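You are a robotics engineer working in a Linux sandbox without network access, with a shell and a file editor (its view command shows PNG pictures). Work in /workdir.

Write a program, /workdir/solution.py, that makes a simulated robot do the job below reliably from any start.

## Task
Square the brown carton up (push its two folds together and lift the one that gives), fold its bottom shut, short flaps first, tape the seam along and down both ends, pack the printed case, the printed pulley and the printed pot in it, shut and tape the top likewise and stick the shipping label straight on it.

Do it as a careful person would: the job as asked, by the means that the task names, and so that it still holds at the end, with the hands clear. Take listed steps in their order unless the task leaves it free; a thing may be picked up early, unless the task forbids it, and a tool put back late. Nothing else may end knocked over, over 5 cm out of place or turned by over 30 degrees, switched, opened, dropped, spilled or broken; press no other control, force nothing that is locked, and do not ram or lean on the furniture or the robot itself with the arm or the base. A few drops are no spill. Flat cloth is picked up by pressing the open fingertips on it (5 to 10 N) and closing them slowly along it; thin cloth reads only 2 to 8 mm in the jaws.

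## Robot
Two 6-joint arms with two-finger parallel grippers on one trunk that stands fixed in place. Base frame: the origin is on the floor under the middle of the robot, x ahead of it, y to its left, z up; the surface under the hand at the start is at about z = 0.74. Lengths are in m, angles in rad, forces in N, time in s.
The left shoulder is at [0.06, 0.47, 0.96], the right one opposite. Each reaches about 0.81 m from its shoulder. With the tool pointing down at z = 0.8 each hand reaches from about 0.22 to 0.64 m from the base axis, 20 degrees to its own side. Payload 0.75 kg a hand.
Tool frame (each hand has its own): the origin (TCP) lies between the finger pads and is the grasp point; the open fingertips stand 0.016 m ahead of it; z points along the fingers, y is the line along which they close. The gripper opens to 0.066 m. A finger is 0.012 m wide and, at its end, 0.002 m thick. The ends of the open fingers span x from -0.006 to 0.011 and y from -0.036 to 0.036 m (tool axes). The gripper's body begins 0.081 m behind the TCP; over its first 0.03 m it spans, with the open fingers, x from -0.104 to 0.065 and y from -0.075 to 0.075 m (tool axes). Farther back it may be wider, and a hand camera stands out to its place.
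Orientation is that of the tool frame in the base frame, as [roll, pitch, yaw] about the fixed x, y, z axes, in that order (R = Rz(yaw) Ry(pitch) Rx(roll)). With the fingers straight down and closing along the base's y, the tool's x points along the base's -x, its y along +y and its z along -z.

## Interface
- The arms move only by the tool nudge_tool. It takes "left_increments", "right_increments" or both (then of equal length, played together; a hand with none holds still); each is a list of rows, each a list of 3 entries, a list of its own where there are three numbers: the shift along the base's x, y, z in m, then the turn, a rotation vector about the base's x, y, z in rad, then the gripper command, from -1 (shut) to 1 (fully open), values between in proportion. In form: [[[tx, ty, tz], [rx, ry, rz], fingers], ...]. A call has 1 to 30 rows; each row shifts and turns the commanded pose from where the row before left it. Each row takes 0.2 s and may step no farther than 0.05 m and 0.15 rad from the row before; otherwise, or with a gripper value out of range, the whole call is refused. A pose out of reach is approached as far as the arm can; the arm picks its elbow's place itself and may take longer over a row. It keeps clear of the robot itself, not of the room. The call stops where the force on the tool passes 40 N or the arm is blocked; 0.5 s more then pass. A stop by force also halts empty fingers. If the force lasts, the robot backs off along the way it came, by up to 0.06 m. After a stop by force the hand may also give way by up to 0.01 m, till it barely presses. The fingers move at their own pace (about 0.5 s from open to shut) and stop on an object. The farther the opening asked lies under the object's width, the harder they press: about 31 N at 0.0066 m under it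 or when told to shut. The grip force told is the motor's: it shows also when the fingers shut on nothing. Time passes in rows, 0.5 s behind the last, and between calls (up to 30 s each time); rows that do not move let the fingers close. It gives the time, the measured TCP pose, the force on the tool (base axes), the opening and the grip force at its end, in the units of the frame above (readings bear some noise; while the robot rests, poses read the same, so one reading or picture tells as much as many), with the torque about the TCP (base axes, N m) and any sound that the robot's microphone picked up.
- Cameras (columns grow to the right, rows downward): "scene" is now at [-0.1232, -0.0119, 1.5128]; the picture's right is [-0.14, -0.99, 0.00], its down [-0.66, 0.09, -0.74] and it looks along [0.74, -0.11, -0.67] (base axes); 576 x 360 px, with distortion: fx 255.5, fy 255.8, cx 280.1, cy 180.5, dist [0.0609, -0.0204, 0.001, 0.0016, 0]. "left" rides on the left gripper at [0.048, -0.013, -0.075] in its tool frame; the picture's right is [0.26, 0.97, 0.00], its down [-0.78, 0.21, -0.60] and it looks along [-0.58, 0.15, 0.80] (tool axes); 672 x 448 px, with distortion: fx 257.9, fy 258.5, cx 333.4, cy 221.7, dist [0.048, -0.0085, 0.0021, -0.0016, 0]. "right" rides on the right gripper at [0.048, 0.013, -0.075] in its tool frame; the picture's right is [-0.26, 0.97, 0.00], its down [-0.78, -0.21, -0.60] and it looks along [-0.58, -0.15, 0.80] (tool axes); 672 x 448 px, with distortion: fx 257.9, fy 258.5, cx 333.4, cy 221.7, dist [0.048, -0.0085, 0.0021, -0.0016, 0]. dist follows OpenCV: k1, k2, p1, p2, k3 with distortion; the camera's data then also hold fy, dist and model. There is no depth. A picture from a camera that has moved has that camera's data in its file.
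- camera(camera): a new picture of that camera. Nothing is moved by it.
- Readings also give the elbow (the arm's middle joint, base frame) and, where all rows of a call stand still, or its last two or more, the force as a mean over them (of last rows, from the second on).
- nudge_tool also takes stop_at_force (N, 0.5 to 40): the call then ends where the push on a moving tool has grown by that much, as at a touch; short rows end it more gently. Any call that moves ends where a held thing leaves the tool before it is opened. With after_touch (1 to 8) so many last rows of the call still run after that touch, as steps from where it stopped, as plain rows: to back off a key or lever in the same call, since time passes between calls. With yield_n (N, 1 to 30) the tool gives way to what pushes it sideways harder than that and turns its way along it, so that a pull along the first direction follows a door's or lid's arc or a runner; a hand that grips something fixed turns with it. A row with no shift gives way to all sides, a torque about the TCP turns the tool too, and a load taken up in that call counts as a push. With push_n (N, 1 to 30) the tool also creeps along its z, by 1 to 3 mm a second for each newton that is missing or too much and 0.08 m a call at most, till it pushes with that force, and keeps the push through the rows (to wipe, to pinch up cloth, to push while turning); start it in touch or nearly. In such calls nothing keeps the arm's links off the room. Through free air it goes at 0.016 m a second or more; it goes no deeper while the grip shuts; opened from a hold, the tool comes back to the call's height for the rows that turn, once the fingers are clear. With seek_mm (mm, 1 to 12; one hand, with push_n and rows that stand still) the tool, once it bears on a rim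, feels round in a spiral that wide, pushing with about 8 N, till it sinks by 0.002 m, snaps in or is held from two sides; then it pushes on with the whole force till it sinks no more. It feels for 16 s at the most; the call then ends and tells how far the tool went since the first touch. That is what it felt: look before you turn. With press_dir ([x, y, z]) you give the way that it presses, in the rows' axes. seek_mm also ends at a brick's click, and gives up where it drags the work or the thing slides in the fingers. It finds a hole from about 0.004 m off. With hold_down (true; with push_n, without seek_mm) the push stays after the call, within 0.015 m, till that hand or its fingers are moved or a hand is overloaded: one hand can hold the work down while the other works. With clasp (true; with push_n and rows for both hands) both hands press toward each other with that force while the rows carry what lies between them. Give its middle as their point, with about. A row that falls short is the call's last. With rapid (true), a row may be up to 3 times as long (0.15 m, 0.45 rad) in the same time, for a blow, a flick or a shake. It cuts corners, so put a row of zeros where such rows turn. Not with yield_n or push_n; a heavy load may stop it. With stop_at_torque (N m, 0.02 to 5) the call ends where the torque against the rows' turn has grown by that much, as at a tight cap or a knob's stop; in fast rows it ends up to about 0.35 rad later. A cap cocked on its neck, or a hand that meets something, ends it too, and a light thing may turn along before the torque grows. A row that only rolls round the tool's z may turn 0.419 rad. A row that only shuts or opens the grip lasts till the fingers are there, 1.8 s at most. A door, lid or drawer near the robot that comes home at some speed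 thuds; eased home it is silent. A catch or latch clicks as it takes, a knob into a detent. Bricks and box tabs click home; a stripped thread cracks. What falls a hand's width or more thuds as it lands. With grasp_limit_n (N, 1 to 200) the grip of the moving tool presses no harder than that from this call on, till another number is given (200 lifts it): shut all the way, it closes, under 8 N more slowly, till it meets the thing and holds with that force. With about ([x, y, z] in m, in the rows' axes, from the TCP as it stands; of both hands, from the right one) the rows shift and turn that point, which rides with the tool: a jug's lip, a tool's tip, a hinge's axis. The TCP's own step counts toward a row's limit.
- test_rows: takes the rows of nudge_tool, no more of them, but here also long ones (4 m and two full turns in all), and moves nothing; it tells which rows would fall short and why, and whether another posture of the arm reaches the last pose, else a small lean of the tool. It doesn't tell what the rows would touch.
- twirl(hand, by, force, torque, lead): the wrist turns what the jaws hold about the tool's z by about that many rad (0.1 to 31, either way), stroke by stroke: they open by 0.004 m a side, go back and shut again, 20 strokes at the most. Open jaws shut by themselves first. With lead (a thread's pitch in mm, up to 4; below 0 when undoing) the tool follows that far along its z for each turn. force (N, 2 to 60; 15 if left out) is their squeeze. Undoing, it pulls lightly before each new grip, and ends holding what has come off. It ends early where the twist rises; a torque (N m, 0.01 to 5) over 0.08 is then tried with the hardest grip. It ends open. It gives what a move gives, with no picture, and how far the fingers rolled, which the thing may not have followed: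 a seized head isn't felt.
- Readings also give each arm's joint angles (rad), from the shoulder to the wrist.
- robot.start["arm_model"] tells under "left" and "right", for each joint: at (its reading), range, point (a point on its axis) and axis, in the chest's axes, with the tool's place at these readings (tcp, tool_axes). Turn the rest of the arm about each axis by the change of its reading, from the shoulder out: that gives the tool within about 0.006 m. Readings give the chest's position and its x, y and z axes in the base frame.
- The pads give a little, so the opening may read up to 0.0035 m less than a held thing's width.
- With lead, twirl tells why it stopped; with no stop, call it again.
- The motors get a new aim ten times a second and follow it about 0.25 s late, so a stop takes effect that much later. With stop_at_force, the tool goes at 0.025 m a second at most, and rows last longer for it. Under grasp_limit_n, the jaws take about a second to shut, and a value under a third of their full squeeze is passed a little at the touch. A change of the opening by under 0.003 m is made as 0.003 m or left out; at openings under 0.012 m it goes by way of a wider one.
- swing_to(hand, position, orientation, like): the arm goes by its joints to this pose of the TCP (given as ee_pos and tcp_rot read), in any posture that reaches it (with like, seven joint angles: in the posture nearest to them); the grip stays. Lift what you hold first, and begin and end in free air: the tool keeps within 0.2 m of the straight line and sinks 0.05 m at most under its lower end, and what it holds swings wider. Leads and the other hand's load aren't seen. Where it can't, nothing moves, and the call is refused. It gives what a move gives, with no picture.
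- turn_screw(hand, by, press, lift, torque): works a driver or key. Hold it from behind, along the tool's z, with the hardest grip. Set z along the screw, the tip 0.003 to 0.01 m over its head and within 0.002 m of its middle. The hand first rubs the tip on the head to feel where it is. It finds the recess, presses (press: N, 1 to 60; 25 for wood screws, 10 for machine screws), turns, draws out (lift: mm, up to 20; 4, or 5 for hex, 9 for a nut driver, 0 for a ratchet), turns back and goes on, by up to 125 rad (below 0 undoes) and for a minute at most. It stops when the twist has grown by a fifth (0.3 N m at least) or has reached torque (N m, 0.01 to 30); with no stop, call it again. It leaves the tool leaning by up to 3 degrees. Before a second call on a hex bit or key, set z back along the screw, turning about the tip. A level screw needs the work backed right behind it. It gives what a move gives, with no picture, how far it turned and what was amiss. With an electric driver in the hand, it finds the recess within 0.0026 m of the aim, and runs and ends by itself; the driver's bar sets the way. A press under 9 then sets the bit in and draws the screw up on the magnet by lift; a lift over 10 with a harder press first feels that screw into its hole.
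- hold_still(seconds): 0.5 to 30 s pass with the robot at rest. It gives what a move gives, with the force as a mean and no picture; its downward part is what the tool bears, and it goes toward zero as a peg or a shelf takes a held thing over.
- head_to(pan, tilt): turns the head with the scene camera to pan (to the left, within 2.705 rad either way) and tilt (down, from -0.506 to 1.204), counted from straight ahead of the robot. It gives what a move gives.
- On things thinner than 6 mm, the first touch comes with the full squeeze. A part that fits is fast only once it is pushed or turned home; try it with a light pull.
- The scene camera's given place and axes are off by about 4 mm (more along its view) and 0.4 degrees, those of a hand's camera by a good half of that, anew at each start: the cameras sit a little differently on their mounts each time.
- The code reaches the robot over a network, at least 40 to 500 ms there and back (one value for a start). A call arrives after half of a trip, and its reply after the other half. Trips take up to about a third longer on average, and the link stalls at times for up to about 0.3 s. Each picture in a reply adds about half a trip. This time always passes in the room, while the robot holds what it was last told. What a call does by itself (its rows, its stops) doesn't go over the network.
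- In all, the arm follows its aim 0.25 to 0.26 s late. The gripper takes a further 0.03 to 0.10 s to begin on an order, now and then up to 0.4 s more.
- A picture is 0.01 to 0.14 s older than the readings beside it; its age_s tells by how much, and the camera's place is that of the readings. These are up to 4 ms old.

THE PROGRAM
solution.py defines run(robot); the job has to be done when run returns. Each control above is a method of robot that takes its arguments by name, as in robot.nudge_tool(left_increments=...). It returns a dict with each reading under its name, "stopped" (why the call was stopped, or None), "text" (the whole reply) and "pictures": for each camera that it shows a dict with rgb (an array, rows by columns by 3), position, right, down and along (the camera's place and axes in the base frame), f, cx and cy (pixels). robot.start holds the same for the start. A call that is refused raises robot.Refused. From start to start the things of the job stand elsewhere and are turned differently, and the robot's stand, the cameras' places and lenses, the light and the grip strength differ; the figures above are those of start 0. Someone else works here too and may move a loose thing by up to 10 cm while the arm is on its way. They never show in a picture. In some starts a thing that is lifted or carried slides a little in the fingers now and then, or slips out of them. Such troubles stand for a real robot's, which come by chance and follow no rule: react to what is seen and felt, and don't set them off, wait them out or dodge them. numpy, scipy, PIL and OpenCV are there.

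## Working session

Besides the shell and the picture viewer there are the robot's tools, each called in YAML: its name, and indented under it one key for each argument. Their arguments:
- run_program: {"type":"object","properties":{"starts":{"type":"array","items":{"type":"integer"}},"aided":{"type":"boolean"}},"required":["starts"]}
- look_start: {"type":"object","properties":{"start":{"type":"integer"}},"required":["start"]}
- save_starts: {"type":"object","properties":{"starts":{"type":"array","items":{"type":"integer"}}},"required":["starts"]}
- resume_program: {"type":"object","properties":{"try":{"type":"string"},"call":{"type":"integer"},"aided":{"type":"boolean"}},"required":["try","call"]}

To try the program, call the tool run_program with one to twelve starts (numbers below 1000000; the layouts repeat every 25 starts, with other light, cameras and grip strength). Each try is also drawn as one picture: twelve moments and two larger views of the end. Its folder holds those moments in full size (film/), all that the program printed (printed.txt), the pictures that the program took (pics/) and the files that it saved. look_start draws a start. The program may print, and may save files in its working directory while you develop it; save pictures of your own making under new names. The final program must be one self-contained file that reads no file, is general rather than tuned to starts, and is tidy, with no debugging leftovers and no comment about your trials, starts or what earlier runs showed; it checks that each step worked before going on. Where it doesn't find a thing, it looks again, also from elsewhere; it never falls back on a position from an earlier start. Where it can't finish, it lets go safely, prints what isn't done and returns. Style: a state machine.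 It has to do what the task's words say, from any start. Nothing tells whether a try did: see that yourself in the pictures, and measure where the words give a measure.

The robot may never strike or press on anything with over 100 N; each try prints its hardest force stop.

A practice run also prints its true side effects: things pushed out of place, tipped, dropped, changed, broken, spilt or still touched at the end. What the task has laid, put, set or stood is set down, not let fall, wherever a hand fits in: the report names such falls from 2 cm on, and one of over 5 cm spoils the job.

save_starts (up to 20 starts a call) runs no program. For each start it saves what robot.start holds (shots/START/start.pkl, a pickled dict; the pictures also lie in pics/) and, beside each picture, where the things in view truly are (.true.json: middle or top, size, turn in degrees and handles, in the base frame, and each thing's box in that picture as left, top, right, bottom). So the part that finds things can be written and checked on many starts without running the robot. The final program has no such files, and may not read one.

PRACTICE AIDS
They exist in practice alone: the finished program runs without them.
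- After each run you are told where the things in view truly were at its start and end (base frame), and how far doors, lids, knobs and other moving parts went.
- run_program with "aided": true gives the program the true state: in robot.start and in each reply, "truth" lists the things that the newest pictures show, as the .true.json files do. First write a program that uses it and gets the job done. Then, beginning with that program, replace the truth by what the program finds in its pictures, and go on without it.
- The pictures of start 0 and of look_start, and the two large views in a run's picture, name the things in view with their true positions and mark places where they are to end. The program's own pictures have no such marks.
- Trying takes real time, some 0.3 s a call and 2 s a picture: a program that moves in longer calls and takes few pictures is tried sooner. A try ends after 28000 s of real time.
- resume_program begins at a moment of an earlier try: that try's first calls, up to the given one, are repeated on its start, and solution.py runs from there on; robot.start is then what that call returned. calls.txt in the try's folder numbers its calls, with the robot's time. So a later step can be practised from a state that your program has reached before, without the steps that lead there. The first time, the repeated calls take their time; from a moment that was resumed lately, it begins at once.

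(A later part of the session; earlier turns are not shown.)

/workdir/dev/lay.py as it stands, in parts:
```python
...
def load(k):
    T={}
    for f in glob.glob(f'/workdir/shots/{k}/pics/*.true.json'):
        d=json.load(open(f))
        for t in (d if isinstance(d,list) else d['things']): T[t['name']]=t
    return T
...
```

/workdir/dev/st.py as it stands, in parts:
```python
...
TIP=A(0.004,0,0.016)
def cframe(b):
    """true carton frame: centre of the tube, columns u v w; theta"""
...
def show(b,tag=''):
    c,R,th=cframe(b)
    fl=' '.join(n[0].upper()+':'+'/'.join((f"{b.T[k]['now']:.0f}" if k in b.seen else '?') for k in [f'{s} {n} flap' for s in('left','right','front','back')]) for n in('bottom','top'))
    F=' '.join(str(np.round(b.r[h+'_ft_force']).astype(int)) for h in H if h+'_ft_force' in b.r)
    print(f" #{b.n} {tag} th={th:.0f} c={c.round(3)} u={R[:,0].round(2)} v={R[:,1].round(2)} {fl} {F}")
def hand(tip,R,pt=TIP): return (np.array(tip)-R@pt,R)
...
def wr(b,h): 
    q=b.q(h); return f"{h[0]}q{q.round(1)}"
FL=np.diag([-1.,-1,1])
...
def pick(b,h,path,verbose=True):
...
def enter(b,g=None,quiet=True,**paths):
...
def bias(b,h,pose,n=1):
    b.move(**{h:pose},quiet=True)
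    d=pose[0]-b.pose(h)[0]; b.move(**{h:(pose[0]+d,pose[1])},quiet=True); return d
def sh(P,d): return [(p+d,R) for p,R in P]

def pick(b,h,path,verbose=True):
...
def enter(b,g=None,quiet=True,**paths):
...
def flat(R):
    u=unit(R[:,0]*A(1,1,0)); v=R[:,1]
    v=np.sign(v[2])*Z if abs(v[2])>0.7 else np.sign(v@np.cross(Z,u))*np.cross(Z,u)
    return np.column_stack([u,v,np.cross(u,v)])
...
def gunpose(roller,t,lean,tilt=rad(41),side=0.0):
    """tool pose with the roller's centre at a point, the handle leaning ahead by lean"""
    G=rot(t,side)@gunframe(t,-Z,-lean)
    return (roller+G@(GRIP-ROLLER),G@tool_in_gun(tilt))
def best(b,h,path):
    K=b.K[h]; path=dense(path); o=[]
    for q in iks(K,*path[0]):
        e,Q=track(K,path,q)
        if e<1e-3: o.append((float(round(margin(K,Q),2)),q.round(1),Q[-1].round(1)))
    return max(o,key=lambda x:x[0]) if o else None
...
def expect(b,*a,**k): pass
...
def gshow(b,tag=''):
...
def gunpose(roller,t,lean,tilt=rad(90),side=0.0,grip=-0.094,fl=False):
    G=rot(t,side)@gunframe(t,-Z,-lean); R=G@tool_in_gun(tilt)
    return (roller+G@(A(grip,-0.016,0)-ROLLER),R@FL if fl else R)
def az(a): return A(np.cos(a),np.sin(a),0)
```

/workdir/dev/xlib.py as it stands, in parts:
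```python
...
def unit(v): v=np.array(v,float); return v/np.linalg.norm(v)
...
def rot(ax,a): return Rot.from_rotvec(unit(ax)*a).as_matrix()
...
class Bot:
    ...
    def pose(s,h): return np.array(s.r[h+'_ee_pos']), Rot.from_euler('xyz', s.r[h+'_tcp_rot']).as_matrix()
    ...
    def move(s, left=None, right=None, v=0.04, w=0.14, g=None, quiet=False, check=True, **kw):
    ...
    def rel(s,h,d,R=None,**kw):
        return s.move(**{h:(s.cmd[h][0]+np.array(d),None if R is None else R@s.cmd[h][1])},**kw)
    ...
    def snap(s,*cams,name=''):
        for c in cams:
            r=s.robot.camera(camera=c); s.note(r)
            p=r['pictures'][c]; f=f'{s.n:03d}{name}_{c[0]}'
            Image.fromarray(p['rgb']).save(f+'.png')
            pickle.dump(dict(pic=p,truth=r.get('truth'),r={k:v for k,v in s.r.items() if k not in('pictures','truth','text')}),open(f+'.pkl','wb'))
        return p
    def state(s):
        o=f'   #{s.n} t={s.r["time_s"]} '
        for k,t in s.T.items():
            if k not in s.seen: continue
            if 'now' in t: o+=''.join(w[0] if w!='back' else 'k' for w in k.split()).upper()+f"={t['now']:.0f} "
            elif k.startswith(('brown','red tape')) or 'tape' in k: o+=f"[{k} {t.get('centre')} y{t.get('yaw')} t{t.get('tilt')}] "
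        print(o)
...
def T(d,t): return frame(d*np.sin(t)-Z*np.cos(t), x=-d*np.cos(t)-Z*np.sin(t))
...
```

View /tmp/m.png

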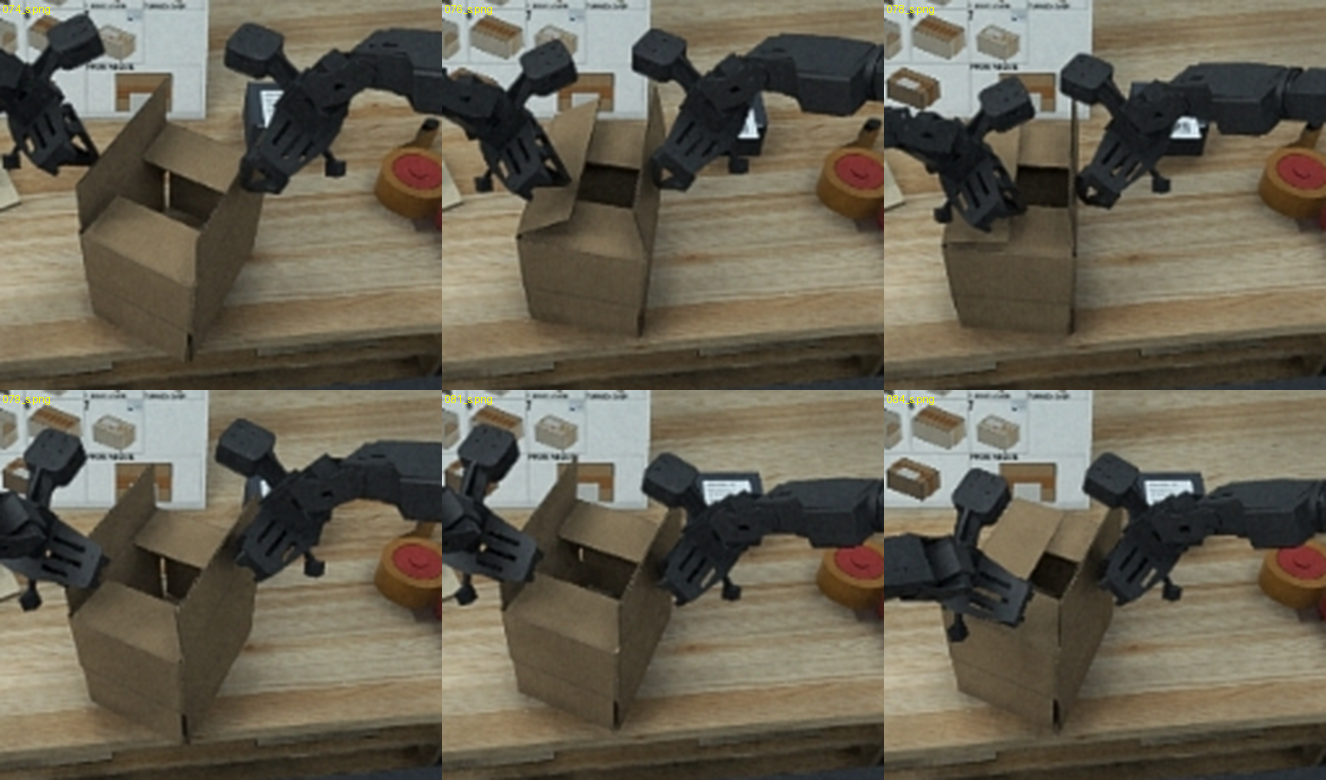

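```bash
cd /workdir; cat > /tmp/a.py <<'EOF'
exec(open('/workdir/dev/st.py').read())
for run,ns in (('041_start26',(72,73,75,77)),('042_start26',(75,77,78,80,82,83))):
  d=pickle.load(open(f'/workdir/runs/{run}/state.pkl','rb'))
  for n in ns:
    cmd,g,model,vv,TT=pickle.loads(d[n]); cf=pickle.loads(d[min(n+2,max(d))])[3]['cf']
    c,R,_=cf; u=unit(R[:,0]*A(1,1,0)); nn=np.cross(Z,u); o=f'{run[:3]} {n} '
    for h in H:
        K=Kin(model[h],A(0,0,0.96)); p,Rr=K.fk(vv['q'][h]); qc,_=K.ik(*cmd[h],vv['q'][h]); tip=p+Rr@TIP-c-0.0505*Z; e=p-cmd[h][0]
        o+=f" {h[0]} tip(u,n,z)={(1e3*A(tip@u,tip@nn,tip[2])).round(0)} e={(1e3*A(e@u,e@nn,e[2])).round(0)} dq={deg(vv['q'][h]-qc).round(1)}"
    print(o)
EOF
OMP_NUM_THREADS=1 python3 /tmp/a.py
```

```text
041 72  l tip(u,n,z)=[-45. 113.  58.] e=[ 0.  2. -3.] dq=[-0.2  0.4 -0.4 -0.6  0.6  0.5] r tip(u,n,z)=[  50. -109.   77.] e=[ 5.  0. 15.] dq=[-0.1 -0.8 -2.1 -1.8  2.4  1.1]
041 73  l tip(u,n,z)=[-44.  78.  55.] e=[-3.  6. -7.] dq=[-0.5  0.1  0.8 -0.2  0.4  0.1] r tip(u,n,z)=[ 32. -88.  53.] e=[ 3. -5.  9.] dq=[-0.1 -1.1 -0.6 -1.7  2.   0.7]
041 75  l tip(u,n,z)=[-46.  19.  37.] e=[ 8. 11. -1.] dq=[-1.3 -0.1  0.1 -0.4  0.2 -0.6] r tip(u,n,z)=[  4. -94.  29.] e=[  5. -10.  10.] dq=[-0.7 -1.4 -0.5 -2.2  2.7  0.4]
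041 77  l tip(u,n,z)=[-51. -20.   1.] e=[3. 3. 2.] dq=[-0.4 -0.3  0.2 -0.1 -0.  -0.2] r tip(u,n,z)=[   3. -107.   -3.] e=[ 5. -4. 17.] dq=[-0.3 -1.6 -1.1 -2.4  2.2  1.4]
042 75  l tip(u,n,z)=[-77.  78.  47.] e=[-0.  0. -5.] dq=[-0.   0.5 -0.1  0.2  0.3 -0.2] r tip(u,n,z)=[  44. -116.  115.] e=[3. 4. 4.] dq=[ 0.2  1.2 -2.4 -1.9  2.2  1.4]
042 77  l tip(u,n,z)=[-77.  77.  48.] e=[-1. -1. -4.] dq=[ 0.1  0.4 -0.1  0.2  0.2 -0.2] r tip(u,n,z)=[  40. -110.   61.] e=[ 3.  1. 15.] dq=[ 0.1 -1.  -2.1 -2.6  2.5  2.1]
042 78  l tip(u,n,z)=[-72.  71.  43.] e=[ 2.  5. -4.] dq=[-0.5  0.4 -0.1 -0.1  0.2  0.4] r tip(u,n,z)=[ 28. -78.  39.] e=[ 2. -5.  8.] dq=[ 0.2 -1.1 -0.8 -3.2  2.5  2.5]
042 80  l tip(u,n,z)=[-73.  64.  47.] e=[ 7. 18. -5.] dq=[-1.7  0.5 -0.  -0.9  0.6  0.8] r tip(u,n,z)=[ 16. -87.  -2.] e=[ 6.  0. 25.] dq=[-0.1 -2.7 -1.4 -5.6  2.5  5. ]
042 82  l tip(u,n,z)=[-80.  44.  47.] e=[ 0.  1. -5.] dq=[-0.1  0.5 -0.   0.2  0.2  0. ] r tip(u,n,z)=[ 16. -87.  -2.] e=[ 6.  2. 25.] dq=[ 0.1 -2.5 -1.4 -5.3  1.7  5. ]
042 83  l tip(u,n,z)=[-67.   6.   8.] e=[ 8.  6. 18.] dq=[-0.7 -1.2 -0.9 -0.7  0.4 -0.9] r tip(u,n,z)=[ 16. -88.  -2.] e=[ 6.  3. 25.] dq=[ 0.1 -2.5 -1.4 -5.3  1.7  5. ]
```

```bash
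cd /workdir; cat > solution.py <<'EOF'
exec(open('/workdir/dev/st.py').read())
def run(robot):
    b=Bot(robot,('040_start26',68))
    c,R,th=b.v['cf']; R=flat(R); u=R[:,0]; n=np.cross(Z,u); expect(b,c,R,(90,90,0,0))
    top=c*A(1,1,0)+0.9165*Z
    RL=T(u,rad(40)); RR=T(n,rad(38))
    L=lambda d,z,uu: hand(top+uu*u+(0.0785-0.033-d)*n+z*Z,RL)
    Q=[hand(top-(0.075-d)*n+z*Z-0.0*u,RR) for d,z in ((-0.035,0.058),(0.02,0.056),(0.045,0.05),(0.047,0.03),(0.045,-0.014))]
    b.move(left=(b.cmd['left'][0]+0.05*Z,None),right=(b.cmd['right'][0]-0.08*n,None),quiet=True)
    enter(b,g={'left':-1,'right':1},left=[L(-0.07,0.12,-0.02),L(-0.07,0.0,-0.02)],right=sh(Q[:1],0.05*Z-0.02*n)+Q); print(wr(b,'left'),wr(b,'right'))
    DL=bias(b,'left',L(-0.075,0.0,-0.02)); b.move(left=sh([L(-0.038,0.0,-0.02)],DL),v=0.012)
    D=bias(b,'right',Q[0])
    expect(b,c,R,(90,90,90,0))
    for i in (slice(0,2),slice(2,3),slice(3,5)):
        b.move(right=sh(Q[i],D),v=0.012,quiet=True); b.snap('scene'); show(b)
    c,R,th=cframe(b); R=flat(R); u=R[:,0]; n=np.cross(Z,u); top=c*A(1,1,0)+0.9165*Z; RL=T(u,rad(40))
    b.move(left=sh([L(-0.06,0.02,-0.03),L(-0.06,0.12,-0.075)],DL),quiet=True)
    b.move(left=sh([L(-0.03,0.12,-0.075)],DL),g={'left':1},quiet=True); expect(b,c,R,(90,90,90,90))
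    b.move(left=sh([L(d,z,-0.075) for d,z in ((-0.03,0.058),(0.02,0.056),(0.045,0.045),(0.047,0.03),(0.045,-0.012))],DL),v=0.012); b.snap('scene'); show(b)
    b.rel('right',0.08*Z-0.08*n,quiet=True)
    G=b.T['red tape gun']; a=rad(G['yaw']); d=A(np.cos(a),np.sin(a),0); p=A(*G['handles'][0])+0.035*d; p[2]=0.766; Rg=T(d,rad(0))
    enter(b,g={'right':1},right=[(p+0.15*Z,Rg),(p,Rg)]); b.snap('scene'); show(b,'held')
    dr=bias(b,'right',(p+0.045*Z,Rg)); b.move(right=(p+dr,Rg),v=0.012); b.move(g={'right':-1})
    b.rel('right',0.03*Z,v=0.01,quiet=True); b.rel('right',0.27*Z,v=0.02,quiet=True); b.snap('right'); gshow(b)
    c,R,th=cframe(b); R=flat(R); u=R[:,0]; top=c*A(1,1,0)+0.92*Z
    t=-u; P=[gunpose(top+x*t+z*Z,t,rad(l),rad(38),0,-0.062) for x,z,l in ((-0.17,0.07,35),(-0.15,-0.04,32),(-0.126,0.012,32),(0,0.012,35),(0.126,0.012,45),(0.126,-0.06,45))]
    q=pick(b,'right',P); b.swing('right',*P[0],q); print(wr(b,'right')); b.snap('scene','right','left'); gshow(b)
EOF
OMP_NUM_THREADS=1 python3 dev/dry.py 040_start26 68
```

```text
lq[ 0.9  0.4  1.2 -0.2  0.9  0.3] rq[ 0.8 -0.3  2.1  0.1  0.7 -0.1]
      near: l.rail|KBF:-1
      near: l.rail|KBF:-1
      near: l.f-|KBF:-2 l.rail|KBF:-1 l.cam|KBF:-1 l.t-|KW:1 l.t-|KBF:-2 l.f+|KBF:5 l.t+|KW:5 l.t+|KBF:5 l.t-|LBF:7
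#74 l [ 0.43  -0.003  0.931] e[-0.  0. -0.] a[-0. -0.  0.] F[0. 0. 0.] w0.0 0
 # 77 
 # 78 
      near: r.t+|FBF:-1 r.t-|FBF:-1 r.t+|LBF:-1 r.t-|RBF:-1 r.f+|FBF:-1 r.f-|FBF:-1 r.f+|LBF:1 r.f+|FW:9 r.f-|RBF:1 r.f-|FW:9
 # 79 
      near: l.f-|KBF:5 l.rail|KBF:7 l.cam|KBF:5
      near: l.t+|LBF:-1 l.t+|KBF:-2 l.t-|LBF:-1 l.t-|FBF:-2 l.f+|KBF:-1 l.f-|FBF:-1 l.f+|LW:7 l.f+|LBF:2 l.t+|LW:10 l.f-|LW:7 l.f-|LBF:2 l.t-|LW:10
#82 l [ 0.334 -0.032  0.919] e[0. 0. 0.] a[-0.  0. -0.] F[0. 0. 0.] w0.066 0
 # 82 
      near: r.t+|LBF:10 r.t+|FBF:6 r.t-|RBF:10 r.t-|FBF:6
 # 84 held
      near: r.t+|table:10 r.t-|table:10
#87 r [ 0.428 -0.493  0.766] e[-0.  0. -0.] a[-0. -0.  0.] F[0. 0. 0.] w0.066 0
      near: r.t+|table:10 r.t-|table:10
#88 r [ 0.428 -0.493  0.766] e[-0.  0. -0.] a[-0. -0.  0.] F[0. 0. 0.] w0.0 0
 # 90 
  pick right m=0.40 q=[ 0.8 -0.   1.5  2.7 -0.7 -0.2]->[ 1.6  0.5  1.4  1.9 -1.1  0.8]
#91 swing r e[ 0. -0.  0.] a[0. 0. 0.] q[ 0.81 -0.01  1.53  2.65 -0.67 -0.15] 
rq[ 0.8 -0.   1.5  2.7 -0.7 -0.2]
 # 91 
```

```bash
cd /workdir; python3 - <<'EOF'
s=open('solution.py').read()
s=s.replace("left=[L(-0.07,0.12,-0.02),L(-0.07,0.0,-0.02)]","left=[K(0.04,0.12),K(0.04,0.0)]")
s=s.replace("DL=bias(b,'left',L(-0.075,0.0,-0.02)); b.move(left=sh([L(-0.038,0.0,-0.02)],DL),v=0.012)","DL=bias(b,'left',K(0.04,0.0)); b.move(left=sh([K(0.006,0.0)],DL),v=0.012)")
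s=s.replace("    Q=[","    K=lambda d,z: hand(top+(0.0785+d)*n+z*Z,T(unit(0.65*u-0.75*n),rad(48)))\n    Q=[",1)
s=s.replace("b.move(left=sh([L(-0.06,0.02,-0.03),L(-0.06,0.12,-0.075)],DL),quiet=True)","b.move(left=sh([K(0.04,0.02),K(0.04,0.12)],DL),quiet=True)")
open('solution.py','w').write(s)
EOF
OMP_NUM_THREADS=1 python3 dev/dry.py 040_start26 68 | head -12
```

```text
lq[ 0.6  0.6  1.   0.7  1.1 -1.1] rq[ 0.8 -0.3  2.1  0.1  0.7 -0.1]
      near: l.t+|KW:5 l.t+|KBF:3 l.f-|KBF:11 l.t-|KW:4 l.t-|KBF:2 l.rail|KBF:3
#74 l [ 0.451 -0.01   0.93 ] e[-0.  0. -0.] a[-0. -0.  0.] F[0. 0. 0.] w0.0 0
 # 77 
 # 78 
      near: r.t+|FBF:-1 r.t-|FBF:-1 r.t+|LBF:-1 r.t-|RBF:-1 r.f+|FBF:-1 r.f-|FBF:-1 r.f+|LBF:1 r.f+|FW:9 r.f-|RBF:1 r.f-|FW:9
 # 79 
      near: l.t+|LBF:-1 l.t+|KBF:-2 l.t-|LBF:-1 l.t-|FBF:-2 l.f+|KBF:-1 l.f-|FBF:-1 l.f+|LW:7 l.f+|LBF:2 l.t+|LW:10 l.f-|LW:7 l.f-|LBF:2 l.t-|LW:10
#82 l [ 0.334 -0.032  0.919] e[0. 0. 0.] a[-0.  0. -0.] F[0. 0. 0.] w0.066 0
 # 82 
      near: r.t+|LBF:10 r.t+|FBF:6 r.t-|RBF:10 r.t-|FBF:6
 # 84 held
```

```bash
cd /workdir; sed -i 's/T(unit(0.65\*u-0.75\*n),rad(48))/T(unit(0.53*u-0.85*n),rad(54))/; s/K(0.04,0.0)/K(0.04,-0.012)/g; s/K(0.006,0.0)/K(0.006,-0.012)/' solution.py; OMP_NUM_THREADS=1 python3 dev/dry.py 040_start26 68 | head -5
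```

```text
lq[ 0.6  0.6  0.9  0.9  1.2 -1.3] rq[ 0.8 -0.3  2.1  0.1  0.7 -0.1]
      near: l.t+|KW:4 l.t+|KBF:8 l.t-|KW:2 l.t-|KBF:6
#74 l [ 0.453 -0.009  0.917] e[-0.  0. -0.] a[-0. -0.  0.] F[0. 0. 0.] w0.0 0
 # 77 
 # 78 
```

resume_program:
  try: "runs/040_start26"
  call: 68
  aided: true

```text
start 26: the program crashed; ended at 156 s after 29 calls; force stops 1, the hardest at 43 N; side effects: carton back is still touched; carton left bottom is still touched; pc gun is still touched; picture: runs/043_start26/film.png
truly, at the start (base frame, m): brown carton middle [0.452, -0.015, 0.742], turned -88.0 degrees; printed case middle [0.542, 0.395, 0.763], turned -153.0 degrees; brown carton inside top [0.407, -0.016, 0.818], turned -88.0 degrees; printed pulley middle [0.576, 0.306, 0.764], turned -159.0 degrees; printed pot middle [0.609, 0.218, 0.769], turned -159.0 degrees; shipping label middle [0.654, -0.294, 0.815], turned -97.0 degrees; brown carton front bottom flap middle [0.363, -0.018, 0.742], turned to 0.0 degrees (shut 90.0, open 0.0); brown carton left bottom flap middle [0.366, 0.017, 0.748], turned to 0.0 degrees (shut 90.0, open 0.0); brown carton back bottom flap middle [0.368, -0.168, 0.751], turned to 0.0 degrees (shut 90.0, open 0.0); brown carton left wall middle [0.451, 0.02, 0.748], turned to 2.0 degrees (shut 90.0, open 0.0); brown carton back wall middle [0.457, -0.165, 0.751], turned to 178.0 degrees (shut 90.0, open 0.0); brown carton left top flap middle [0.535, 0.023, 0.748], turned to 0.0 degrees (shut 90.0, open 0.0); brown carton front top flap middle [0.541, -0.012, 0.742], turned to 0.0 degrees (shut 90.0, open 0.0); brown carton back top flap middle [0.546, -0.162, 0.751], turned to 0.0 degrees (shut 90.0,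 open 0.0); parts board middle [0.576, 0.306, 0.744], turned -159.0 degrees
truly, at the end (base frame, m): brown carton middle [0.375, -0.113, 0.866], turned -38.0 degrees; printed case middle [0.542, 0.395, 0.763], turned -153.0 degrees; brown carton inside top [0.422, -0.053, 0.911], turned -38.0 degrees; shipping label middle [0.654, -0.294, 0.815], turned -97.0 degrees; brown carton left bottom flap middle [0.364, -0.009, 0.899], turned to 112.0 degrees (shut 90.0, open 0.0); brown carton left wall middle [0.337, 0.014, 0.866], turned to 87.4 degrees (shut 90.0, open 0.0); red tape gun middle [0.481, -0.483, 1.007], turned -6.0 degrees; brown carton back bottom flap middle [0.474, 0.002, 0.955], turned to 1.4 degrees (shut 90.0, open 0.0); brown carton back wall middle [0.475, 0.003, 0.866], turned to 92.6 degrees (shut 90.0, open 0.0); brown carton front bottom flap middle [0.384, -0.102, 0.952], turned to 22.3 degrees (shut 90.0, open 0.0); brown carton left top flap middle [0.337, 0.014, 0.782], turned to -0.0 degrees (shut 90.0, open 0.0); brown carton right bottom flap middle [0.484, -0.1, 0.911], turned to 93.1 degrees (shut 90.0, open 0.0); brown carton back top flap middle [0.475, 0.004, 0.778], turned to -1.3 degrees (shut 90.0, open 0.0); brown carton front top flap middle [0.375, -0.113, 0.778], turned to 0.9 degrees (shut 90.0, open 0.0); brown carton right wall middle [0.513, -0.124, 0.866], turned to 87.4 degrees (shut 90.0, open 0.0); brown carton right top flap middle [0.512, -0.125, 0.782], turned to -0.0 degrees (shut 90.0, open 0.0)
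truly, parts that move: brown carton front bottom flap turns from 90 (shut) to 0 (open) degrees: 0 at the start, 0 to 34.5 on the way, 22.3 at the end; brown carton left bottom flap turns from 90 (shut) to 0 (open) degrees: 0 at the start, 0 to 112 on the way, 112 at the end; brown carton back bottom flap turns from 90 (shut) to 0 (open) degrees: 0 at the start, -1.4 to 6 on the way, 1.4 at the end; brown carton left wall turns from 90 (shut) to 0 (open) degrees: 2 at the start, 2 to 91.2 on the way, 87.4 at the end; brown carton back wall turns from 90 (shut) to 0 (open) degrees: 178 at the start, 88.8 to 178 on the way, 92.6 at the end; brown carton left top flap turns from 90 (shut) to 0 (open) degrees: 0 at the start, 0 to 0 on the way, -0 at the end; brown carton front top flap turns from 90 (shut) to 0 (open) degrees: 0 at the start, 0 to 1.4 on the way, 0.9 at the end; brown carton back top flap turns from 90 (shut) to 0 (open) degrees: 0 at the start, -1.4 to 12.8 on the way, -1.3 at the end
lq[ 0.6  0.6  1.   0.9  1.2 -1.3] rq[ 0.8 -0.3  2.1  0.   0.7 -0.1]
#74 l [ 0.453 -0.008  0.911] e[ -2.   2. -11.] a[ 1.  1. -0.] F[2. 1. 2.] w0.0 22.3
 #78  th=91 c=[ 0.401 -0.079  0.88 ] u=[ 0.76 -0.65 -0.  ] v=[-0.14 -0.17 -0.98] B:92/93/6/1 T:0/?/1/0 [3 3 1] [ -8 -10  -1]
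 #80  th=90 c=[ 0.415 -0.065  0.88 ] u=[ 0.76 -0.65 -0.  ] v=[-0.16 -0.18 -0.97] B:92/93/13/6 T:0/?/1/6 [ 9 10 -1] [-14 -17   5]
  STOP stopped in row 6 (right hand): the force on the tool passed its limit at 43 N (the readings are from after the stop); the commanded pose is now the measured one
 #82  th=90 c=[ 0.42  -0.058  0.873] u=[ 0.75 -0.66 -0.  ] v=[-0.1  -0.11 -0.99] B:92/93/34/2 T:-0/?/1/13 [-7  4 -1] [-4 -6  2]
#85 l [0.388 0.019 0.927] e[27. 23.  3.] a[ 2. -1.  3.] F[2. 1. 8.] w0.0661 0.0
 #86  th=87 c=[ 0.426 -0.054  0.867] u=[ 0.78 -0.63  0.  ] v=[ 0. -0. -1.] B:104/93/29/2 T:-0/-0/0/-1 [2 1 8] [-2 -3  0]
 #89 held th=87 c=[ 0.425 -0.055  0.867] u=[ 0.78 -0.62  0.  ] v=[ 0. -0. -1.] B:109/93/22/1 T:-0/-0/1/-1 [ 1 -1  6] [-9  0 -2]
#92 r [ 0.428 -0.492  0.765] e[2. 4. 8.] a[-0. -1. -0.] F[ 2. -0.  4.] w0.0661 0.0
#93 r [ 0.426 -0.492  0.763] e[1. 4. 7.] a[ 0. -1. -0.] F[3. 1. 6.] w0.0216 32.1
 #96  roller t,n,z=[-430.  280.    1.] lean=45 side=50 yaw=-28 tilt=37 grip=[-63. -15.  -7.] c=[ 0.425 -0.055  0.867] y=-38 112/93/22/1 [0 2 4] [  0   0 -10] 
  pick right m=0.35 q=[ 0.8  0.1  1.4  2.7 -0.7 -0.2]->[ 1.6  0.5  1.3  2.  -1.1  0.7]
Traceback (most recent call last):
  File "solution.py", line 28, in run
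    q=pick(b,'right',P); b.swing('right',*P[0],q); print(wr(b,'right')); b.snap('scene','right','left'); gshow(b)
                         ~~~~~~~^^^^^^^^^^^^^^^^^
  File "<string>", line 130, in _swing
Refused: it found no way there; nothing moved
```

```bash
cd /workdir; cat >> dev/st.py <<'EOF'
def gframe(b):
    G=b.T['red tape gun']; c=A(*G['centre']); d=A(*G['handles'][0])-c
    Rt=b.pose('right')[1]@(FL if b.v.get('fl') else np.eye(3)); gy=Rt[:,1]
    R1=Rot.align_vectors([unit(d),0.01*gy],[unit([-0.094,-0.016,0]),0.01*Y])[0].as_matrix()
    C=[rot(d,a)@R1 for a in rad(np.arange(-20,20,0.5))]
    k=np.argmin([abs(deg(np.arccos(R[2,2]))-G['tilt'])+0.03*abs(i*0.5-20) for i,R in enumerate(C)])
    return c,C[k]
EOF
python3 - <<'EOF'
s=open('solution.py').read()
i=s.index("    RL=T(u"); j=s.index("    b.rel('right',0.08*Z-0.08*n")
s=s[:i]+'''    RL=T(u,rad(40)); RR=T(n,rad(38))
    L=lambda d,z,uu: hand(top+uu*u+(0.0785-0.033-d)*n+z*Z,RL)
    Q=[hand(top-(0.075-d)*n+z*Z,RR) for d,z in ((-0.035,0.06),(0.015,0.058),(0.04,0.048),(0.052,0.03),(0.052,-0.014))]
    b.move(left=(b.cmd['left'][0]+0.05*Z,None),right=(b.cmd['right'][0]-0.08*n,None),quiet=True)
    enter(b,g={'left':1,'right':1},left=[L(-0.03,0.12,-0.01),L(-0.03,0.05,-0.01)],right=sh(Q[:1],0.05*Z-0.02*n)+Q); print(wr(b,'left'),wr(b,'right'))
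    DL=bias(b,'left',L(-0.03,0.052,-0.01)); b.move(left=sh([L(0.005,0.052,-0.01)],DL),v=0.012)
    D=bias(b,'right',Q[0])
    expect(b,c,R,(90,90,90,0))
    for i in (slice(0,2),slice(2,3),slice(3,5)):
        b.move(right=sh(Q[i],D),v=0.012,quiet=True); b.snap('scene'); show(b)
    c,R,th=cframe(b); R=flat(R); u=R[:,0]; n=np.cross(Z,u); top=c*A(1,1,0)+0.9165*Z; RL=T(u,rad(40))
    b.move(left=sh([L(-0.03,0.058,-0.01),L(-0.03,0.058,-0.08)],DL),quiet=True); expect(b,c,R,(90,90,90,90))
    b.move(left=sh([L(d,z,-0.08) for d,z in ((0.02,0.056),(0.045,0.045),(0.047,0.03),(0.045,-0.012))],DL),v=0.012); b.snap('scene'); show(b)
'''+s[j:]
s=s.replace("Rg=T(d,rad(0))","Rg=T(-az(a+rad(10)),0); b.v['fl']=True")
s=s.replace("rad(38),0,-0.062)","rad(65),0,-0.062,True)")
s=s.replace("q=pick(b,'right',P); b.swing('right',*P[0],q);","print(best(b,'right',P)); enter(b,right=P);")
open('solution.py','w').write(s)
EOF
OMP_NUM_THREADS=1 python3 dev/dry.py 040_start26 68
```

```text
lq[ 1.   0.5  1.1 -0.2  0.9  0.4] rq[ 0.8 -0.3  2.1  0.1  0.7 -0.1]
      near: l.cam|KBF:3
      near: l.cam|KBF:3
      near: l.cam|KBF:3 l.f+|KBF:2 l.t+|KBF:-1
#74 l [ 0.41  -0.043  0.983] e[-0.  0. -0.] a[-0. -0. -0.] F[0. 0. 0.] w0.066 0
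 # 77 
 # 78 
      near: r.t+|FBF:-1 r.t-|FBF:-1 r.t+|LBF:-1 r.t-|RBF:-1 r.f+|FBF:-1 r.f-|FBF:-1 r.f+|LBF:1 r.f-|RBF:1
 # 79 
      near: l.cam|KBF:7
      near: l.t+|LBF:-1 l.t+|KBF:-2 l.t-|LBF:-1 l.t-|FBF:-2 l.f+|KBF:3 l.f-|FBF:3 l.f+|LW:5 l.f+|LBF:2 l.t+|LW:6 l.f-|LW:5 l.f-|LBF:2 l.t-|LW:6
#81 l [ 0.331 -0.029  0.919] e[0. 0. 0.] a[-0.  0. -0.] F[0. 0. 0.] w0.066 0
 # 81 
      near: r.t+|LBF:10 r.t+|FBF:6 r.t-|RBF:10 r.t-|FBF:6
 # 84 held
      near: r.t+|table:10 r.t-|table:10
#87 r [ 0.428 -0.493  0.766] e[-0.  0. -0.] a[-0. -0. -0.] F[0. 0. 0.] w0.066 0
      near: r.t+|table:10 r.t-|table:10
#88 r [ 0.428 -0.493  0.766] e[-0.  0. -0.] a[-0. -0. -0.] F[0. 0. 0.] w0.0 0
 # 90 
None
  pick right m=-1.08 q=[ 0.9  0.3  1.  -0.6  1.4 -0.2]->[ 1.6  1.2  0.  -1.   2.1 -0.1]
rq[ 0.9  0.3  1.  -0.6  1.4 -0.2]
 # 92 
```

```bash
cd /workdir; sed -i 's/rad(40)/rad(33)/g; s/L(-0.03,/L(-0.02,/g; s/(0,0.012,35),(0.126,0.012,45),(0.126,-0.06,45))/(0,0.012,25))/' solution.py; OMP_NUM_THREADS=1 python3 dev/dry.py 040_start26 68 | grep -v table
```

```text
lq[ 1.   0.6  0.9 -0.2  1.2  0.3] rq[ 0.8 -0.3  2.1  0.1  0.7 -0.1]
      near: l.f+|KBF:2 l.t+|KBF:-1
#74 l [ 0.411 -0.044  0.984] e[-0.  0. -0.] a[-0. -0. -0.] F[0. 0. 0.] w0.066 0
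 # 77 
 # 78 
      near: r.t+|FBF:-1 r.t-|FBF:-1 r.t+|LBF:-1 r.t-|RBF:-1 r.f+|FBF:-1 r.f-|FBF:-1 r.f+|LBF:1 r.f-|RBF:1
 # 79 
      near: l.f-|o.blk:7
      near: l.t+|LBF:-1 l.t+|KBF:-2 l.t-|LBF:-1 l.t-|FBF:-2 l.f+|LW:9 l.f+|LBF:6 l.f+|KBF:2 l.t+|LW:8 l.f-|LW:9 l.f-|LBF:6 l.f-|FBF:2 l.t-|LW:8
#81 l [ 0.332 -0.03   0.92 ] e[-0.  0. -0.] a[-0.  0. -0.] F[0. 0. 0.] w0.066 0
 # 81 
      near: r.t+|LBF:10 r.t+|FBF:6 r.t-|RBF:10 r.t-|FBF:6
 # 84 held
#87 r [ 0.428 -0.493  0.766] e[-0.  0. -0.] a[-0. -0. -0.] F[0. 0. 0.] w0.066 0
#88 r [ 0.428 -0.493  0.766] e[-0.  0. -0.] a[-0. -0. -0.] F[0. 0. 0.] w0.0 0
 # 90 
(0.42, array([ 0.9,  0.3,  1. , -0.6,  1.4, -0.2]), array([ 1.1,  0.3,  1. , -0.5,  1.5,  0.1]))
rq[ 0.9  0.3  1.  -0.6  1.4 -0.2]
 # 92 
```

resume_program:
  try: "runs/040_start26"
  call: 68
  aided: true

```text
start 26: the program crashed; ended at 161 s after 28 calls; force stops 0; side effects: carton back bottom is still touched; pc gun is still touched; picture: runs/044_start26/film.png
truly, at the start (base frame, m): brown carton middle [0.452, -0.015, 0.742], turned -88.0 degrees; printed case middle [0.542, 0.395, 0.763], turned -153.0 degrees; brown carton inside top [0.407, -0.016, 0.818], turned -88.0 degrees; printed pulley middle [0.576, 0.306, 0.764], turned -159.0 degrees; printed pot middle [0.609, 0.218, 0.769], turned -159.0 degrees; shipping label middle [0.654, -0.294, 0.815], turned -97.0 degrees; brown carton front bottom flap middle [0.363, -0.018, 0.742], turned to 0.0 degrees (shut 90.0, open 0.0); brown carton left bottom flap middle [0.366, 0.017, 0.748], turned to 0.0 degrees (shut 90.0, open 0.0); brown carton back bottom flap middle [0.368, -0.168, 0.751], turned to 0.0 degrees (shut 90.0, open 0.0); brown carton left wall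 middle [0.451, 0.02, 0.748], turned to 2.0 degrees (shut 90.0, open 0.0); brown carton back wall middle [0.457, -0.165, 0.751], turned to 178.0 degrees (shut 90.0, open 0.0); brown carton left top flap middle [0.535, 0.023, 0.748], turned to 0.0 degrees (shut 90.0, open 0.0); brown carton front top flap middle [0.541, -0.012, 0.742], turned to 0.0 degrees (shut 90.0, open 0.0); brown carton back top flap middle [0.546, -0.162, 0.751], turned to 0.0 degrees (shut 90.0, open 0.0); parts board middle [0.576, 0.306, 0.744], turned -159.0 degrees
truly, at the end (base frame, m): brown carton middle [0.393, -0.1, 0.866], turned -37.0 degrees; printed case middle [0.542, 0.395, 0.763], turned -153.0 degrees; brown carton inside top [0.439, -0.039, 0.911], turned -37.0 degrees; printed pulley middle [0.576, 0.306, 0.764], turned -159.0 degrees; printed pot middle [0.609, 0.218, 0.769], turned -159.0 degrees; shipping label middle [0.654, -0.294, 0.815], turned -97.0 degrees; brown carton left bottom flap middle [0.381, 0.003, 0.912], turned to 92.2 degrees (shut 90.0, open 0.0); brown carton left wall middle [0.352, 0.026, 0.866], turned to 87.8 degrees (shut 90.0, open 0.0); brown carton back bottom flap middle [0.467, -0.01, 0.927], turned to 74.7 degrees (shut 90.0, open 0.0); red tape gun middle [0.473, -0.473, 1.002], turned 6.0 degrees; brown carton front bottom flap middle [0.394, -0.1, 0.955], turned to 1.4 degrees (shut 90.0, open 0.0); brown carton back wall middle [0.489, 0.019, 0.866], turned to 92.2 degrees (shut 90.0, open 0.0); brown carton right bottom flap middle [0.501, -0.083, 0.911], turned to 93.2 degrees (shut 90.0, open 0.0); brown carton left top flap middle [0.352, 0.026, 0.781], turned to 0.0 degrees (shut 90.0, open 0.0); brown carton back top flap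 middle [0.49, 0.02, 0.778], turned to -1.8 degrees (shut 90.0, open 0.0); brown carton front top flap middle [0.395, -0.098, 0.778], turned to 3.6 degrees (shut 90.0, open 0.0)
truly, parts that move: brown carton front bottom flap turns from 90 (shut) to 0 (open) degrees: 0 at the start, 0 to 14.7 on the way, 1.4 at the end; brown carton left bottom flap turns from 90 (shut) to 0 (open) degrees: 0 at the start, 0 to 92.4 on the way, 92.2 at the end; brown carton back bottom flap turns from 90 (shut) to 0 (open) degrees: 0 at the start, -1.4 to 74.7 on the way, 74.7 at the end; brown carton left wall turns from 90 (shut) to 0 (open) degrees: 2 at the start, 2 to 91.2 on the way, 87.8 at the end; brown carton back wall turns from 90 (shut) to 0 (open) degrees: 178 at the start, 88.8 to 178 on the way, 92.2 at the end; brown carton left top flap turns from 90 (shut) to 0 (open) degrees: 0 at the start, 0 to 0 on the way, 0 at the end; brown carton front top flap turns from 90 (shut) to 0 (open) degrees: 0 at the start, -2.9 to 4.1 on the way, 3.6 at the end; brown carton back top flap turns from 90 (shut) to 0 (open) degrees: 0 at the start, -2.2 to 0.8 on the way, -1.8 at the end
lq[ 1.   0.6  0.9 -0.2  1.2  0.3] rq[ 0.8 -0.3  2.1  0.   0.7 -0.1]
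#74 l [ 0.413 -0.042  0.989] e[  0.   3. -10.] a[ 1.  1. -0.] F[-9. 14. -4.] w0.0658 0.1
 #78  th=91 c=[ 0.408 -0.073  0.866] u=[ 0.77 -0.64 -0.  ] v=[-0.  0. -1.] B:92/93/7/6 T:0/?/1/1 [-6 15 -4] [ -8 -10  -2]
 #80  th=90 c=[ 0.421 -0.06   0.867] u=[ 0.77 -0.64 -0.  ] v=[ 0.    0.01 -1.  ] B:92/93/15/14 T:0/?/-1/1 [4 8 2] [-11 -13   2]
 #82  th=90 c=[ 0.444 -0.034  0.87 ] u=[ 0.78 -0.62 -0.  ] v=[ 0.03  0.04 -1.  ] B:92/93/2/43 T:0/-0/-3/? [3 7 2] [-3 -4 17]
#84 l [0.388 0.022 0.953] e[10.  3. 18.] a[-1. -2. -0.] F[ 2.  3. 18.] w0.0661 0.5
 #85  th=87 c=[ 0.443 -0.038  0.866] u=[ 0.81 -0.59 -0.  ] v=[-0.  0. -1.] B:92/93/1/57 T:0/?/2/-0 [ 2  3 18] [ 0 -2  3]
 #89 held th=88 c=[ 0.441 -0.04   0.866] u=[ 0.8  -0.59 -0.  ] v=[-0.  0. -1.] B:92/93/1/71 T:0/?/4/-2 [ 1  0 13] [-9  1 -2]
#92 r [ 0.428 -0.493  0.765] e[ 5.  1. 19.] a[1. 1. 1.] F[2. 0. 4.] w0.0661 0.0
#93 r [ 0.427 -0.493  0.763] e[ 4.  1. 17.] a[1. 1. 1.] F[2. 0. 5.] w0.0244 32.1
 #96  roller t,n,z=[-381.  304.  -32.] lean=28 side=37 yaw=-35 tilt=49 grip=[-62. -15. -13.] c=[ 0.441 -0.04   0.866] y=-37 92/93/1/75 [ 1  1 12] [  0   0 -10] 
None
no IK right [ 0.5062 -0.089   1.1758]
```

```bash
cd /workdir; cat > solution.py <<'EOF'
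exec(open('/workdir/dev/st.py').read())
def run(robot):
    b=Bot(robot,('040_start26',68))
    c,R,th=b.v['cf']; R=flat(R); u=R[:,0]; n=np.cross(Z,u); expect(b,c,R,(90,90,0,0))
    top=c*A(1,1,0)+0.9165*Z
    RL=T(u,rad(35)); RR=T(n,rad(38))
    L=lambda d,z,uu=-0.04: hand(top+uu*u+(0.0785-d)*n+z*Z,RL)
    Q=lambda d,z,uu=-0.02: hand(top+uu*u-(0.0785-d)*n+z*Z,RR)
    b.move(left=(b.cmd['left'][0]+0.05*Z,None),right=(b.cmd['right'][0]-0.08*n,None),quiet=True)
    enter(b,g={'left':-1,'right':1},left=[L(-0.045,0.12),L(-0.045,0.05)],right=[Q(-0.04,0.1),Q(-0.04,0.02),Q(0.05,0.05)]); print(wr(b,'left'),wr(b,'right'))
    D=bias(b,'right',Q(-0.04,0.03)); b.move(right=sh([Q(-0.005,0.03)],D),v=0.012)
    DL=bias(b,'left',L(-0.045,0.06))
    expect(b,c,R,(90,90,0,90))
    for P in (((0.03,0.058),),((0.058,0.046),),((0.066,0.03),(0.055,-0.014))):
        b.move(left=sh([L(*x) for x in P],DL),v=0.012,quiet=True); b.snap('scene'); show(b)
    c,R,th=cframe(b); R=flat(R); u=R[:,0]; n=np.cross(Z,u); top=c*A(1,1,0)+0.9165*Z; RR=T(n,rad(38)); RL=T(u,rad(35))
    b.move(right=sh([Q(-0.035,0.03),Q(-0.035,0.064,0.04)],D),quiet=True); expect(b,c,R,(90,90,90,90))
    for P in (((0.02,0.062),),((0.046,0.048),),((0.055,0.03),(0.048,-0.014))):
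        b.move(right=sh([Q(*x,0.04) for x in P],D),v=0.012,quiet=True); b.snap('scene'); show(b)
    c,R,th=cframe(b); R=flat(R); u=R[:,0]; n=np.cross(Z,u); top=c*A(1,1,0)+0.9165*Z; RL=T(u,rad(35))
    b.move(left=sh([L(0.04,0.08)],DL),quiet=True); b.move(left=sh([L(0.074,0.08,-0.08)],DL),g={'left':1},quiet=True)
    b.move(left=sh([L(0.076,-0.012,-0.08)],DL),v=0.012); b.snap('scene'); show(b)
    b.rel('right',0.08*Z-0.08*n,quiet=True)
    G=b.T['red tape gun']; a=rad(G['yaw']); d=A(np.cos(a),np.sin(a),0); p=A(*G['handles'][0])+0.035*d; p[2]=0.766; Rg=T(d,0)
    enter(b,g={'right':1},right=[(p+0.15*Z,Rg),(p,Rg)]); b.snap('scene'); show(b,'held')
    dr=bias(b,'right',(p+0.045*Z,Rg)); b.move(right=(p+dr,Rg),v=0.012); b.move(g={'right':-1})
    b.rel('right',0.03*Z,v=0.01,quiet=True); b.rel('right',0.27*Z,v=0.02,quiet=True); b.snap('right'); gshow(b)
EOF
OMP_NUM_THREADS=1 python3 dev/dry.py 040_start26 68 | grep -v table
```

```text
lq[ 0.9  0.4  1.2 -0.1  1.   0.2] rq[ 0.9 -0.3  2.1 -0.   0.7  0. ]
      near: r.t+|FBF:1 r.t-|FBF:1
#74 r [ 0.325 -0.142  0.962] e[-0. -0. -0.] a[ 0. -0.  0.] F[0. 0. 0.] w0.066 0
 # 77 
 # 78 
      near: l.t+|LBF:-2 l.t+|KBF:-2 l.t-|LBF:-2 l.t-|KBF:-2 l.f+|KBF:-1 l.f-|KBF:-1 l.f+|LBF:3 l.f-|LBF:3
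 # 79 
 # 81 
 # 82 
      near: r.t+|FBF:-1 r.t-|FBF:-1 r.t-|RBF:-2 r.f+|FBF:-0 r.f-|RBF:1 r.f-|FBF:-0 r.f+|FW:9 r.f-|FW:9
 # 83 
      near: l.t+|KBF:10 l.t-|KBF:10
      near: l.t+|LBF:-1 l.t+|KBF:-2 l.t-|LBF:-1 l.t-|FBF:-2 l.f+|LW:8 l.f+|LBF:5 l.f+|KBF:2 l.t+|LW:7 l.f-|LW:8 l.f-|LBF:5 l.f-|FBF:2 l.t-|LW:7
#86 l [ 0.333 -0.029  0.92 ] e[0. 0. 0.] a[-0.  0. -0.] F[0. 0. 0.] w0.066 0
 # 86 
      near: r.t+|FBF:6 r.t-|RBF:10 r.t-|FBF:6
 # 88 held
#91 r [ 0.428 -0.493  0.766] e[-0.  0. -0.] a[-0. -0.  0.] F[0. 0. 0.] w0.066 0
#92 r [ 0.428 -0.493  0.766] e[-0.  0. -0.] a[-0. -0.  0.] F[0. 0. 0.] w0.0 0
 # 94 
```

resume_program:
  try: "runs/040_start26"
  call: 68
  aided: true

```text
start 26: the program ran to its end; ended at 158 s after 35 calls; force stops 0; side effects: carton back bottom is still touched; carton front bottom is still touched; pc gun is still touched; picture: runs/045_start26/film.png
truly, at the start (base frame, m): brown carton middle [0.452, -0.015, 0.742], turned -88.0 degrees; printed case middle [0.542, 0.395, 0.763], turned -153.0 degrees; brown carton inside top [0.407, -0.016, 0.818], turned -88.0 degrees; printed pulley middle [0.576, 0.306, 0.764], turned -159.0 degrees; printed pot middle [0.609, 0.218, 0.769], turned -159.0 degrees; shipping label middle [0.654, -0.294, 0.815], turned -97.0 degrees; brown carton front bottom flap middle [0.363, -0.018, 0.742], turned to 0.0 degrees (shut 90.0, open 0.0); brown carton left bottom flap middle [0.366, 0.017, 0.748], turned to 0.0 degrees (shut 90.0, open 0.0); brown carton back bottom flap middle [0.368, -0.168, 0.751], turned to 0.0 degrees (shut 90.0, open 0.0); brown carton left wall middle [0.451, 0.02, 0.748], turned to 2.0 degrees (shut 90.0, open 0.0); brown carton back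 wall middle [0.457, -0.165, 0.751], turned to 178.0 degrees (shut 90.0, open 0.0); brown carton left top flap middle [0.535, 0.023, 0.748], turned to 0.0 degrees (shut 90.0, open 0.0); brown carton front top flap middle [0.541, -0.012, 0.742], turned to 0.0 degrees (shut 90.0, open 0.0); brown carton back top flap middle [0.546, -0.162, 0.751], turned to 0.0 degrees (shut 90.0, open 0.0); parts board middle [0.576, 0.306, 0.744], turned -159.0 degrees
truly, at the end (base frame, m): brown carton middle [0.351, -0.147, 0.866], turned -40.0 degrees; brown carton inside top [0.4, -0.089, 0.911], turned -40.0 degrees; printed pot middle [0.609, 0.218, 0.769], turned -159.0 degrees; shipping label middle [0.654, -0.294, 0.815], turned -97.0 degrees; brown carton left bottom flap middle [0.345, -0.044, 0.912], turned to 92.3 degrees (shut 90.0, open 0.0); brown carton left wall middle [0.317, -0.018, 0.866], turned to 87.9 degrees (shut 90.0, open 0.0); red tape gun middle [0.482, -0.484, 1.007], turned -7.0 degrees; brown carton back bottom flap middle [0.429, -0.062, 0.917], turned to 90.4 degrees (shut 90.0, open 0.0); brown carton front bottom flap middle [0.375, -0.118, 0.918], turned to 88.2 degrees (shut 90.0, open 0.0); brown carton back wall middle [0.454, -0.033, 0.866], turned to 92.1 degrees (shut 90.0, open 0.0); brown carton left top flap middle [0.316, -0.018, 0.781], turned to 0.0 degrees (shut 90.0, open 0.0); brown carton right bottom flap middle [0.46, -0.137, 0.911], turned to 93.4 degrees (shut 90.0, open 0.0); brown carton back top flap middle [0.452, -0.035, 0.778], turned to 3.0 degrees (shut 90.0, open 0.0); brown carton front top flap middle [0.351, -0.147, 0.778], turned to 0.9 degrees (shut 90.0, open 0.0); brown carton right wall middle [0.488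, -0.162, 0.866], turned to 87.9 degrees (shut 90.0, open 0.0); brown carton right top flap middle [0.488, -0.162, 0.781], turned to -0.0 degrees (shut 90.0, open 0.0)
truly, parts that move: brown carton front bottom flap turns from 90 (shut) to 0 (open) degrees: 0 at the start, 0 to 90.4 on the way, 88.2 at the end; brown carton left bottom flap turns from 90 (shut) to 0 (open) degrees: 0 at the start, 0 to 92.4 on the way, 92.3 at the end; brown carton back bottom flap turns from 90 (shut) to 0 (open) degrees: 0 at the start, -1.4 to 90.4 on the way, 90.4 at the end; brown carton left wall turns from 90 (shut) to 0 (open) degrees: 2 at the start, 2 to 91.2 on the way, 87.9 at the end; brown carton back wall turns from 90 (shut) to 0 (open) degrees: 178 at the start, 88.8 to 178 on the way, 92.1 at the end; brown carton left top flap turns from 90 (shut) to 0 (open) degrees: 0 at the start, 0 to 0 on the way, 0 at the end; brown carton front top flap turns from 90 (shut) to 0 (open) degrees: 0 at the start, -3.3 to 3.2 on the way, 0.9 at the end; brown carton back top flap turns from 90 (shut) to 0 (open) degrees: 0 at the start, 0 to 7 on the way, 3 at the end
lq[ 0.9  0.4  1.2 -0.1  1.   0.2] rq[ 0.9 -0.3  2.1 -0.   0.7  0. ]
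#74 r [ 0.321 -0.144  0.956] e[ 2. -3. 11.] a[-1. -1. -0.] F[-5. -6. -3.] w0.0661 0.1
 #78  th=87 c=[ 0.4   -0.085  0.867] u=[ 0.8 -0.6 -0. ] v=[ 0.01  0.01 -1.  ] B:92/93/4/17 T:0/?/1/1 [-3 15 -1] [-7 -7  0]
 #80  th=89 c=[ 0.398 -0.09   0.867] u=[ 0.78 -0.63 -0.  ] v=[-0.  0. -1.] B:92/93/6/32 T:0/-0/3/1 [ 1 16  1] [-7 -8  0]
 #82  th=88 c=[ 0.4   -0.089  0.867] u=[ 0.77 -0.63  0.  ] v=[ 0. -0. -1.] B:92/93/2/90 T:0/-0/2/2 [ 2 -4 20] [-5 -5  2]
 #85  th=88 c=[ 0.403 -0.087  0.867] u=[ 0.78 -0.63 -0.  ] v=[-0. -0. -1.] B:92/93/20/90 T:0/-0/-0/4 [ 1  1 19] [-10 -11  -1]
 #87  th=88 c=[ 0.403 -0.087  0.867] u=[ 0.78 -0.63 -0.  ] v=[ 0.  0. -1.] B:92/93/47/90 T:0/-0/-1/4 [ 2  1 19] [-10 -12   2]
 #89  th=88 c=[ 0.405 -0.085  0.866] u=[ 0.78 -0.63 -0.  ] v=[-0. -0. -1.] B:92/93/90/90 T:0/-0/-3/6 [ 1  4 19] [ 0 -5 23]
#92 l [ 0.34  -0.032  0.94 ] e[-1. -2. 17.] a[-1. -1. -0.] F[-5.  3. 22.] w0.0661 0.1
 #93  th=87 c=[ 0.406 -0.084  0.866] u=[ 0.78 -0.63 -0.  ] v=[-0. -0. -1.] B:92/93/90/90 T:0/-0/-3/7 [-5  3 22] [ 3 -2 20]
 #96 held th=88 c=[ 0.402 -0.091  0.867] u=[ 0.77 -0.64  0.  ] v=[-0. -0. -1.] B:92/93/88/90 T:0/-0/1/2 [-5  1 20] [-9  1 -2]
#99 r [ 0.43  -0.493  0.767] e[ 5.  1. 16.] a[-1. -0.  1.] F[1. 0. 4.] w0.0661 0.1
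#100 r [ 0.43  -0.493  0.766] e[ 4.  1. 15.] a[-1. -0.  1.] F[1. 1. 4.] w0.0218 32.4
 #103  roller t,n,z=[-431.  232.   -6.] lean=44 side=49 yaw=-32 tilt=38 grip=[-61. -15.  -4.] c=[ 0.402 -0.09   0.867] y=-40 92/93/88/90 [-5  1 17] [  2   0 -10]
```

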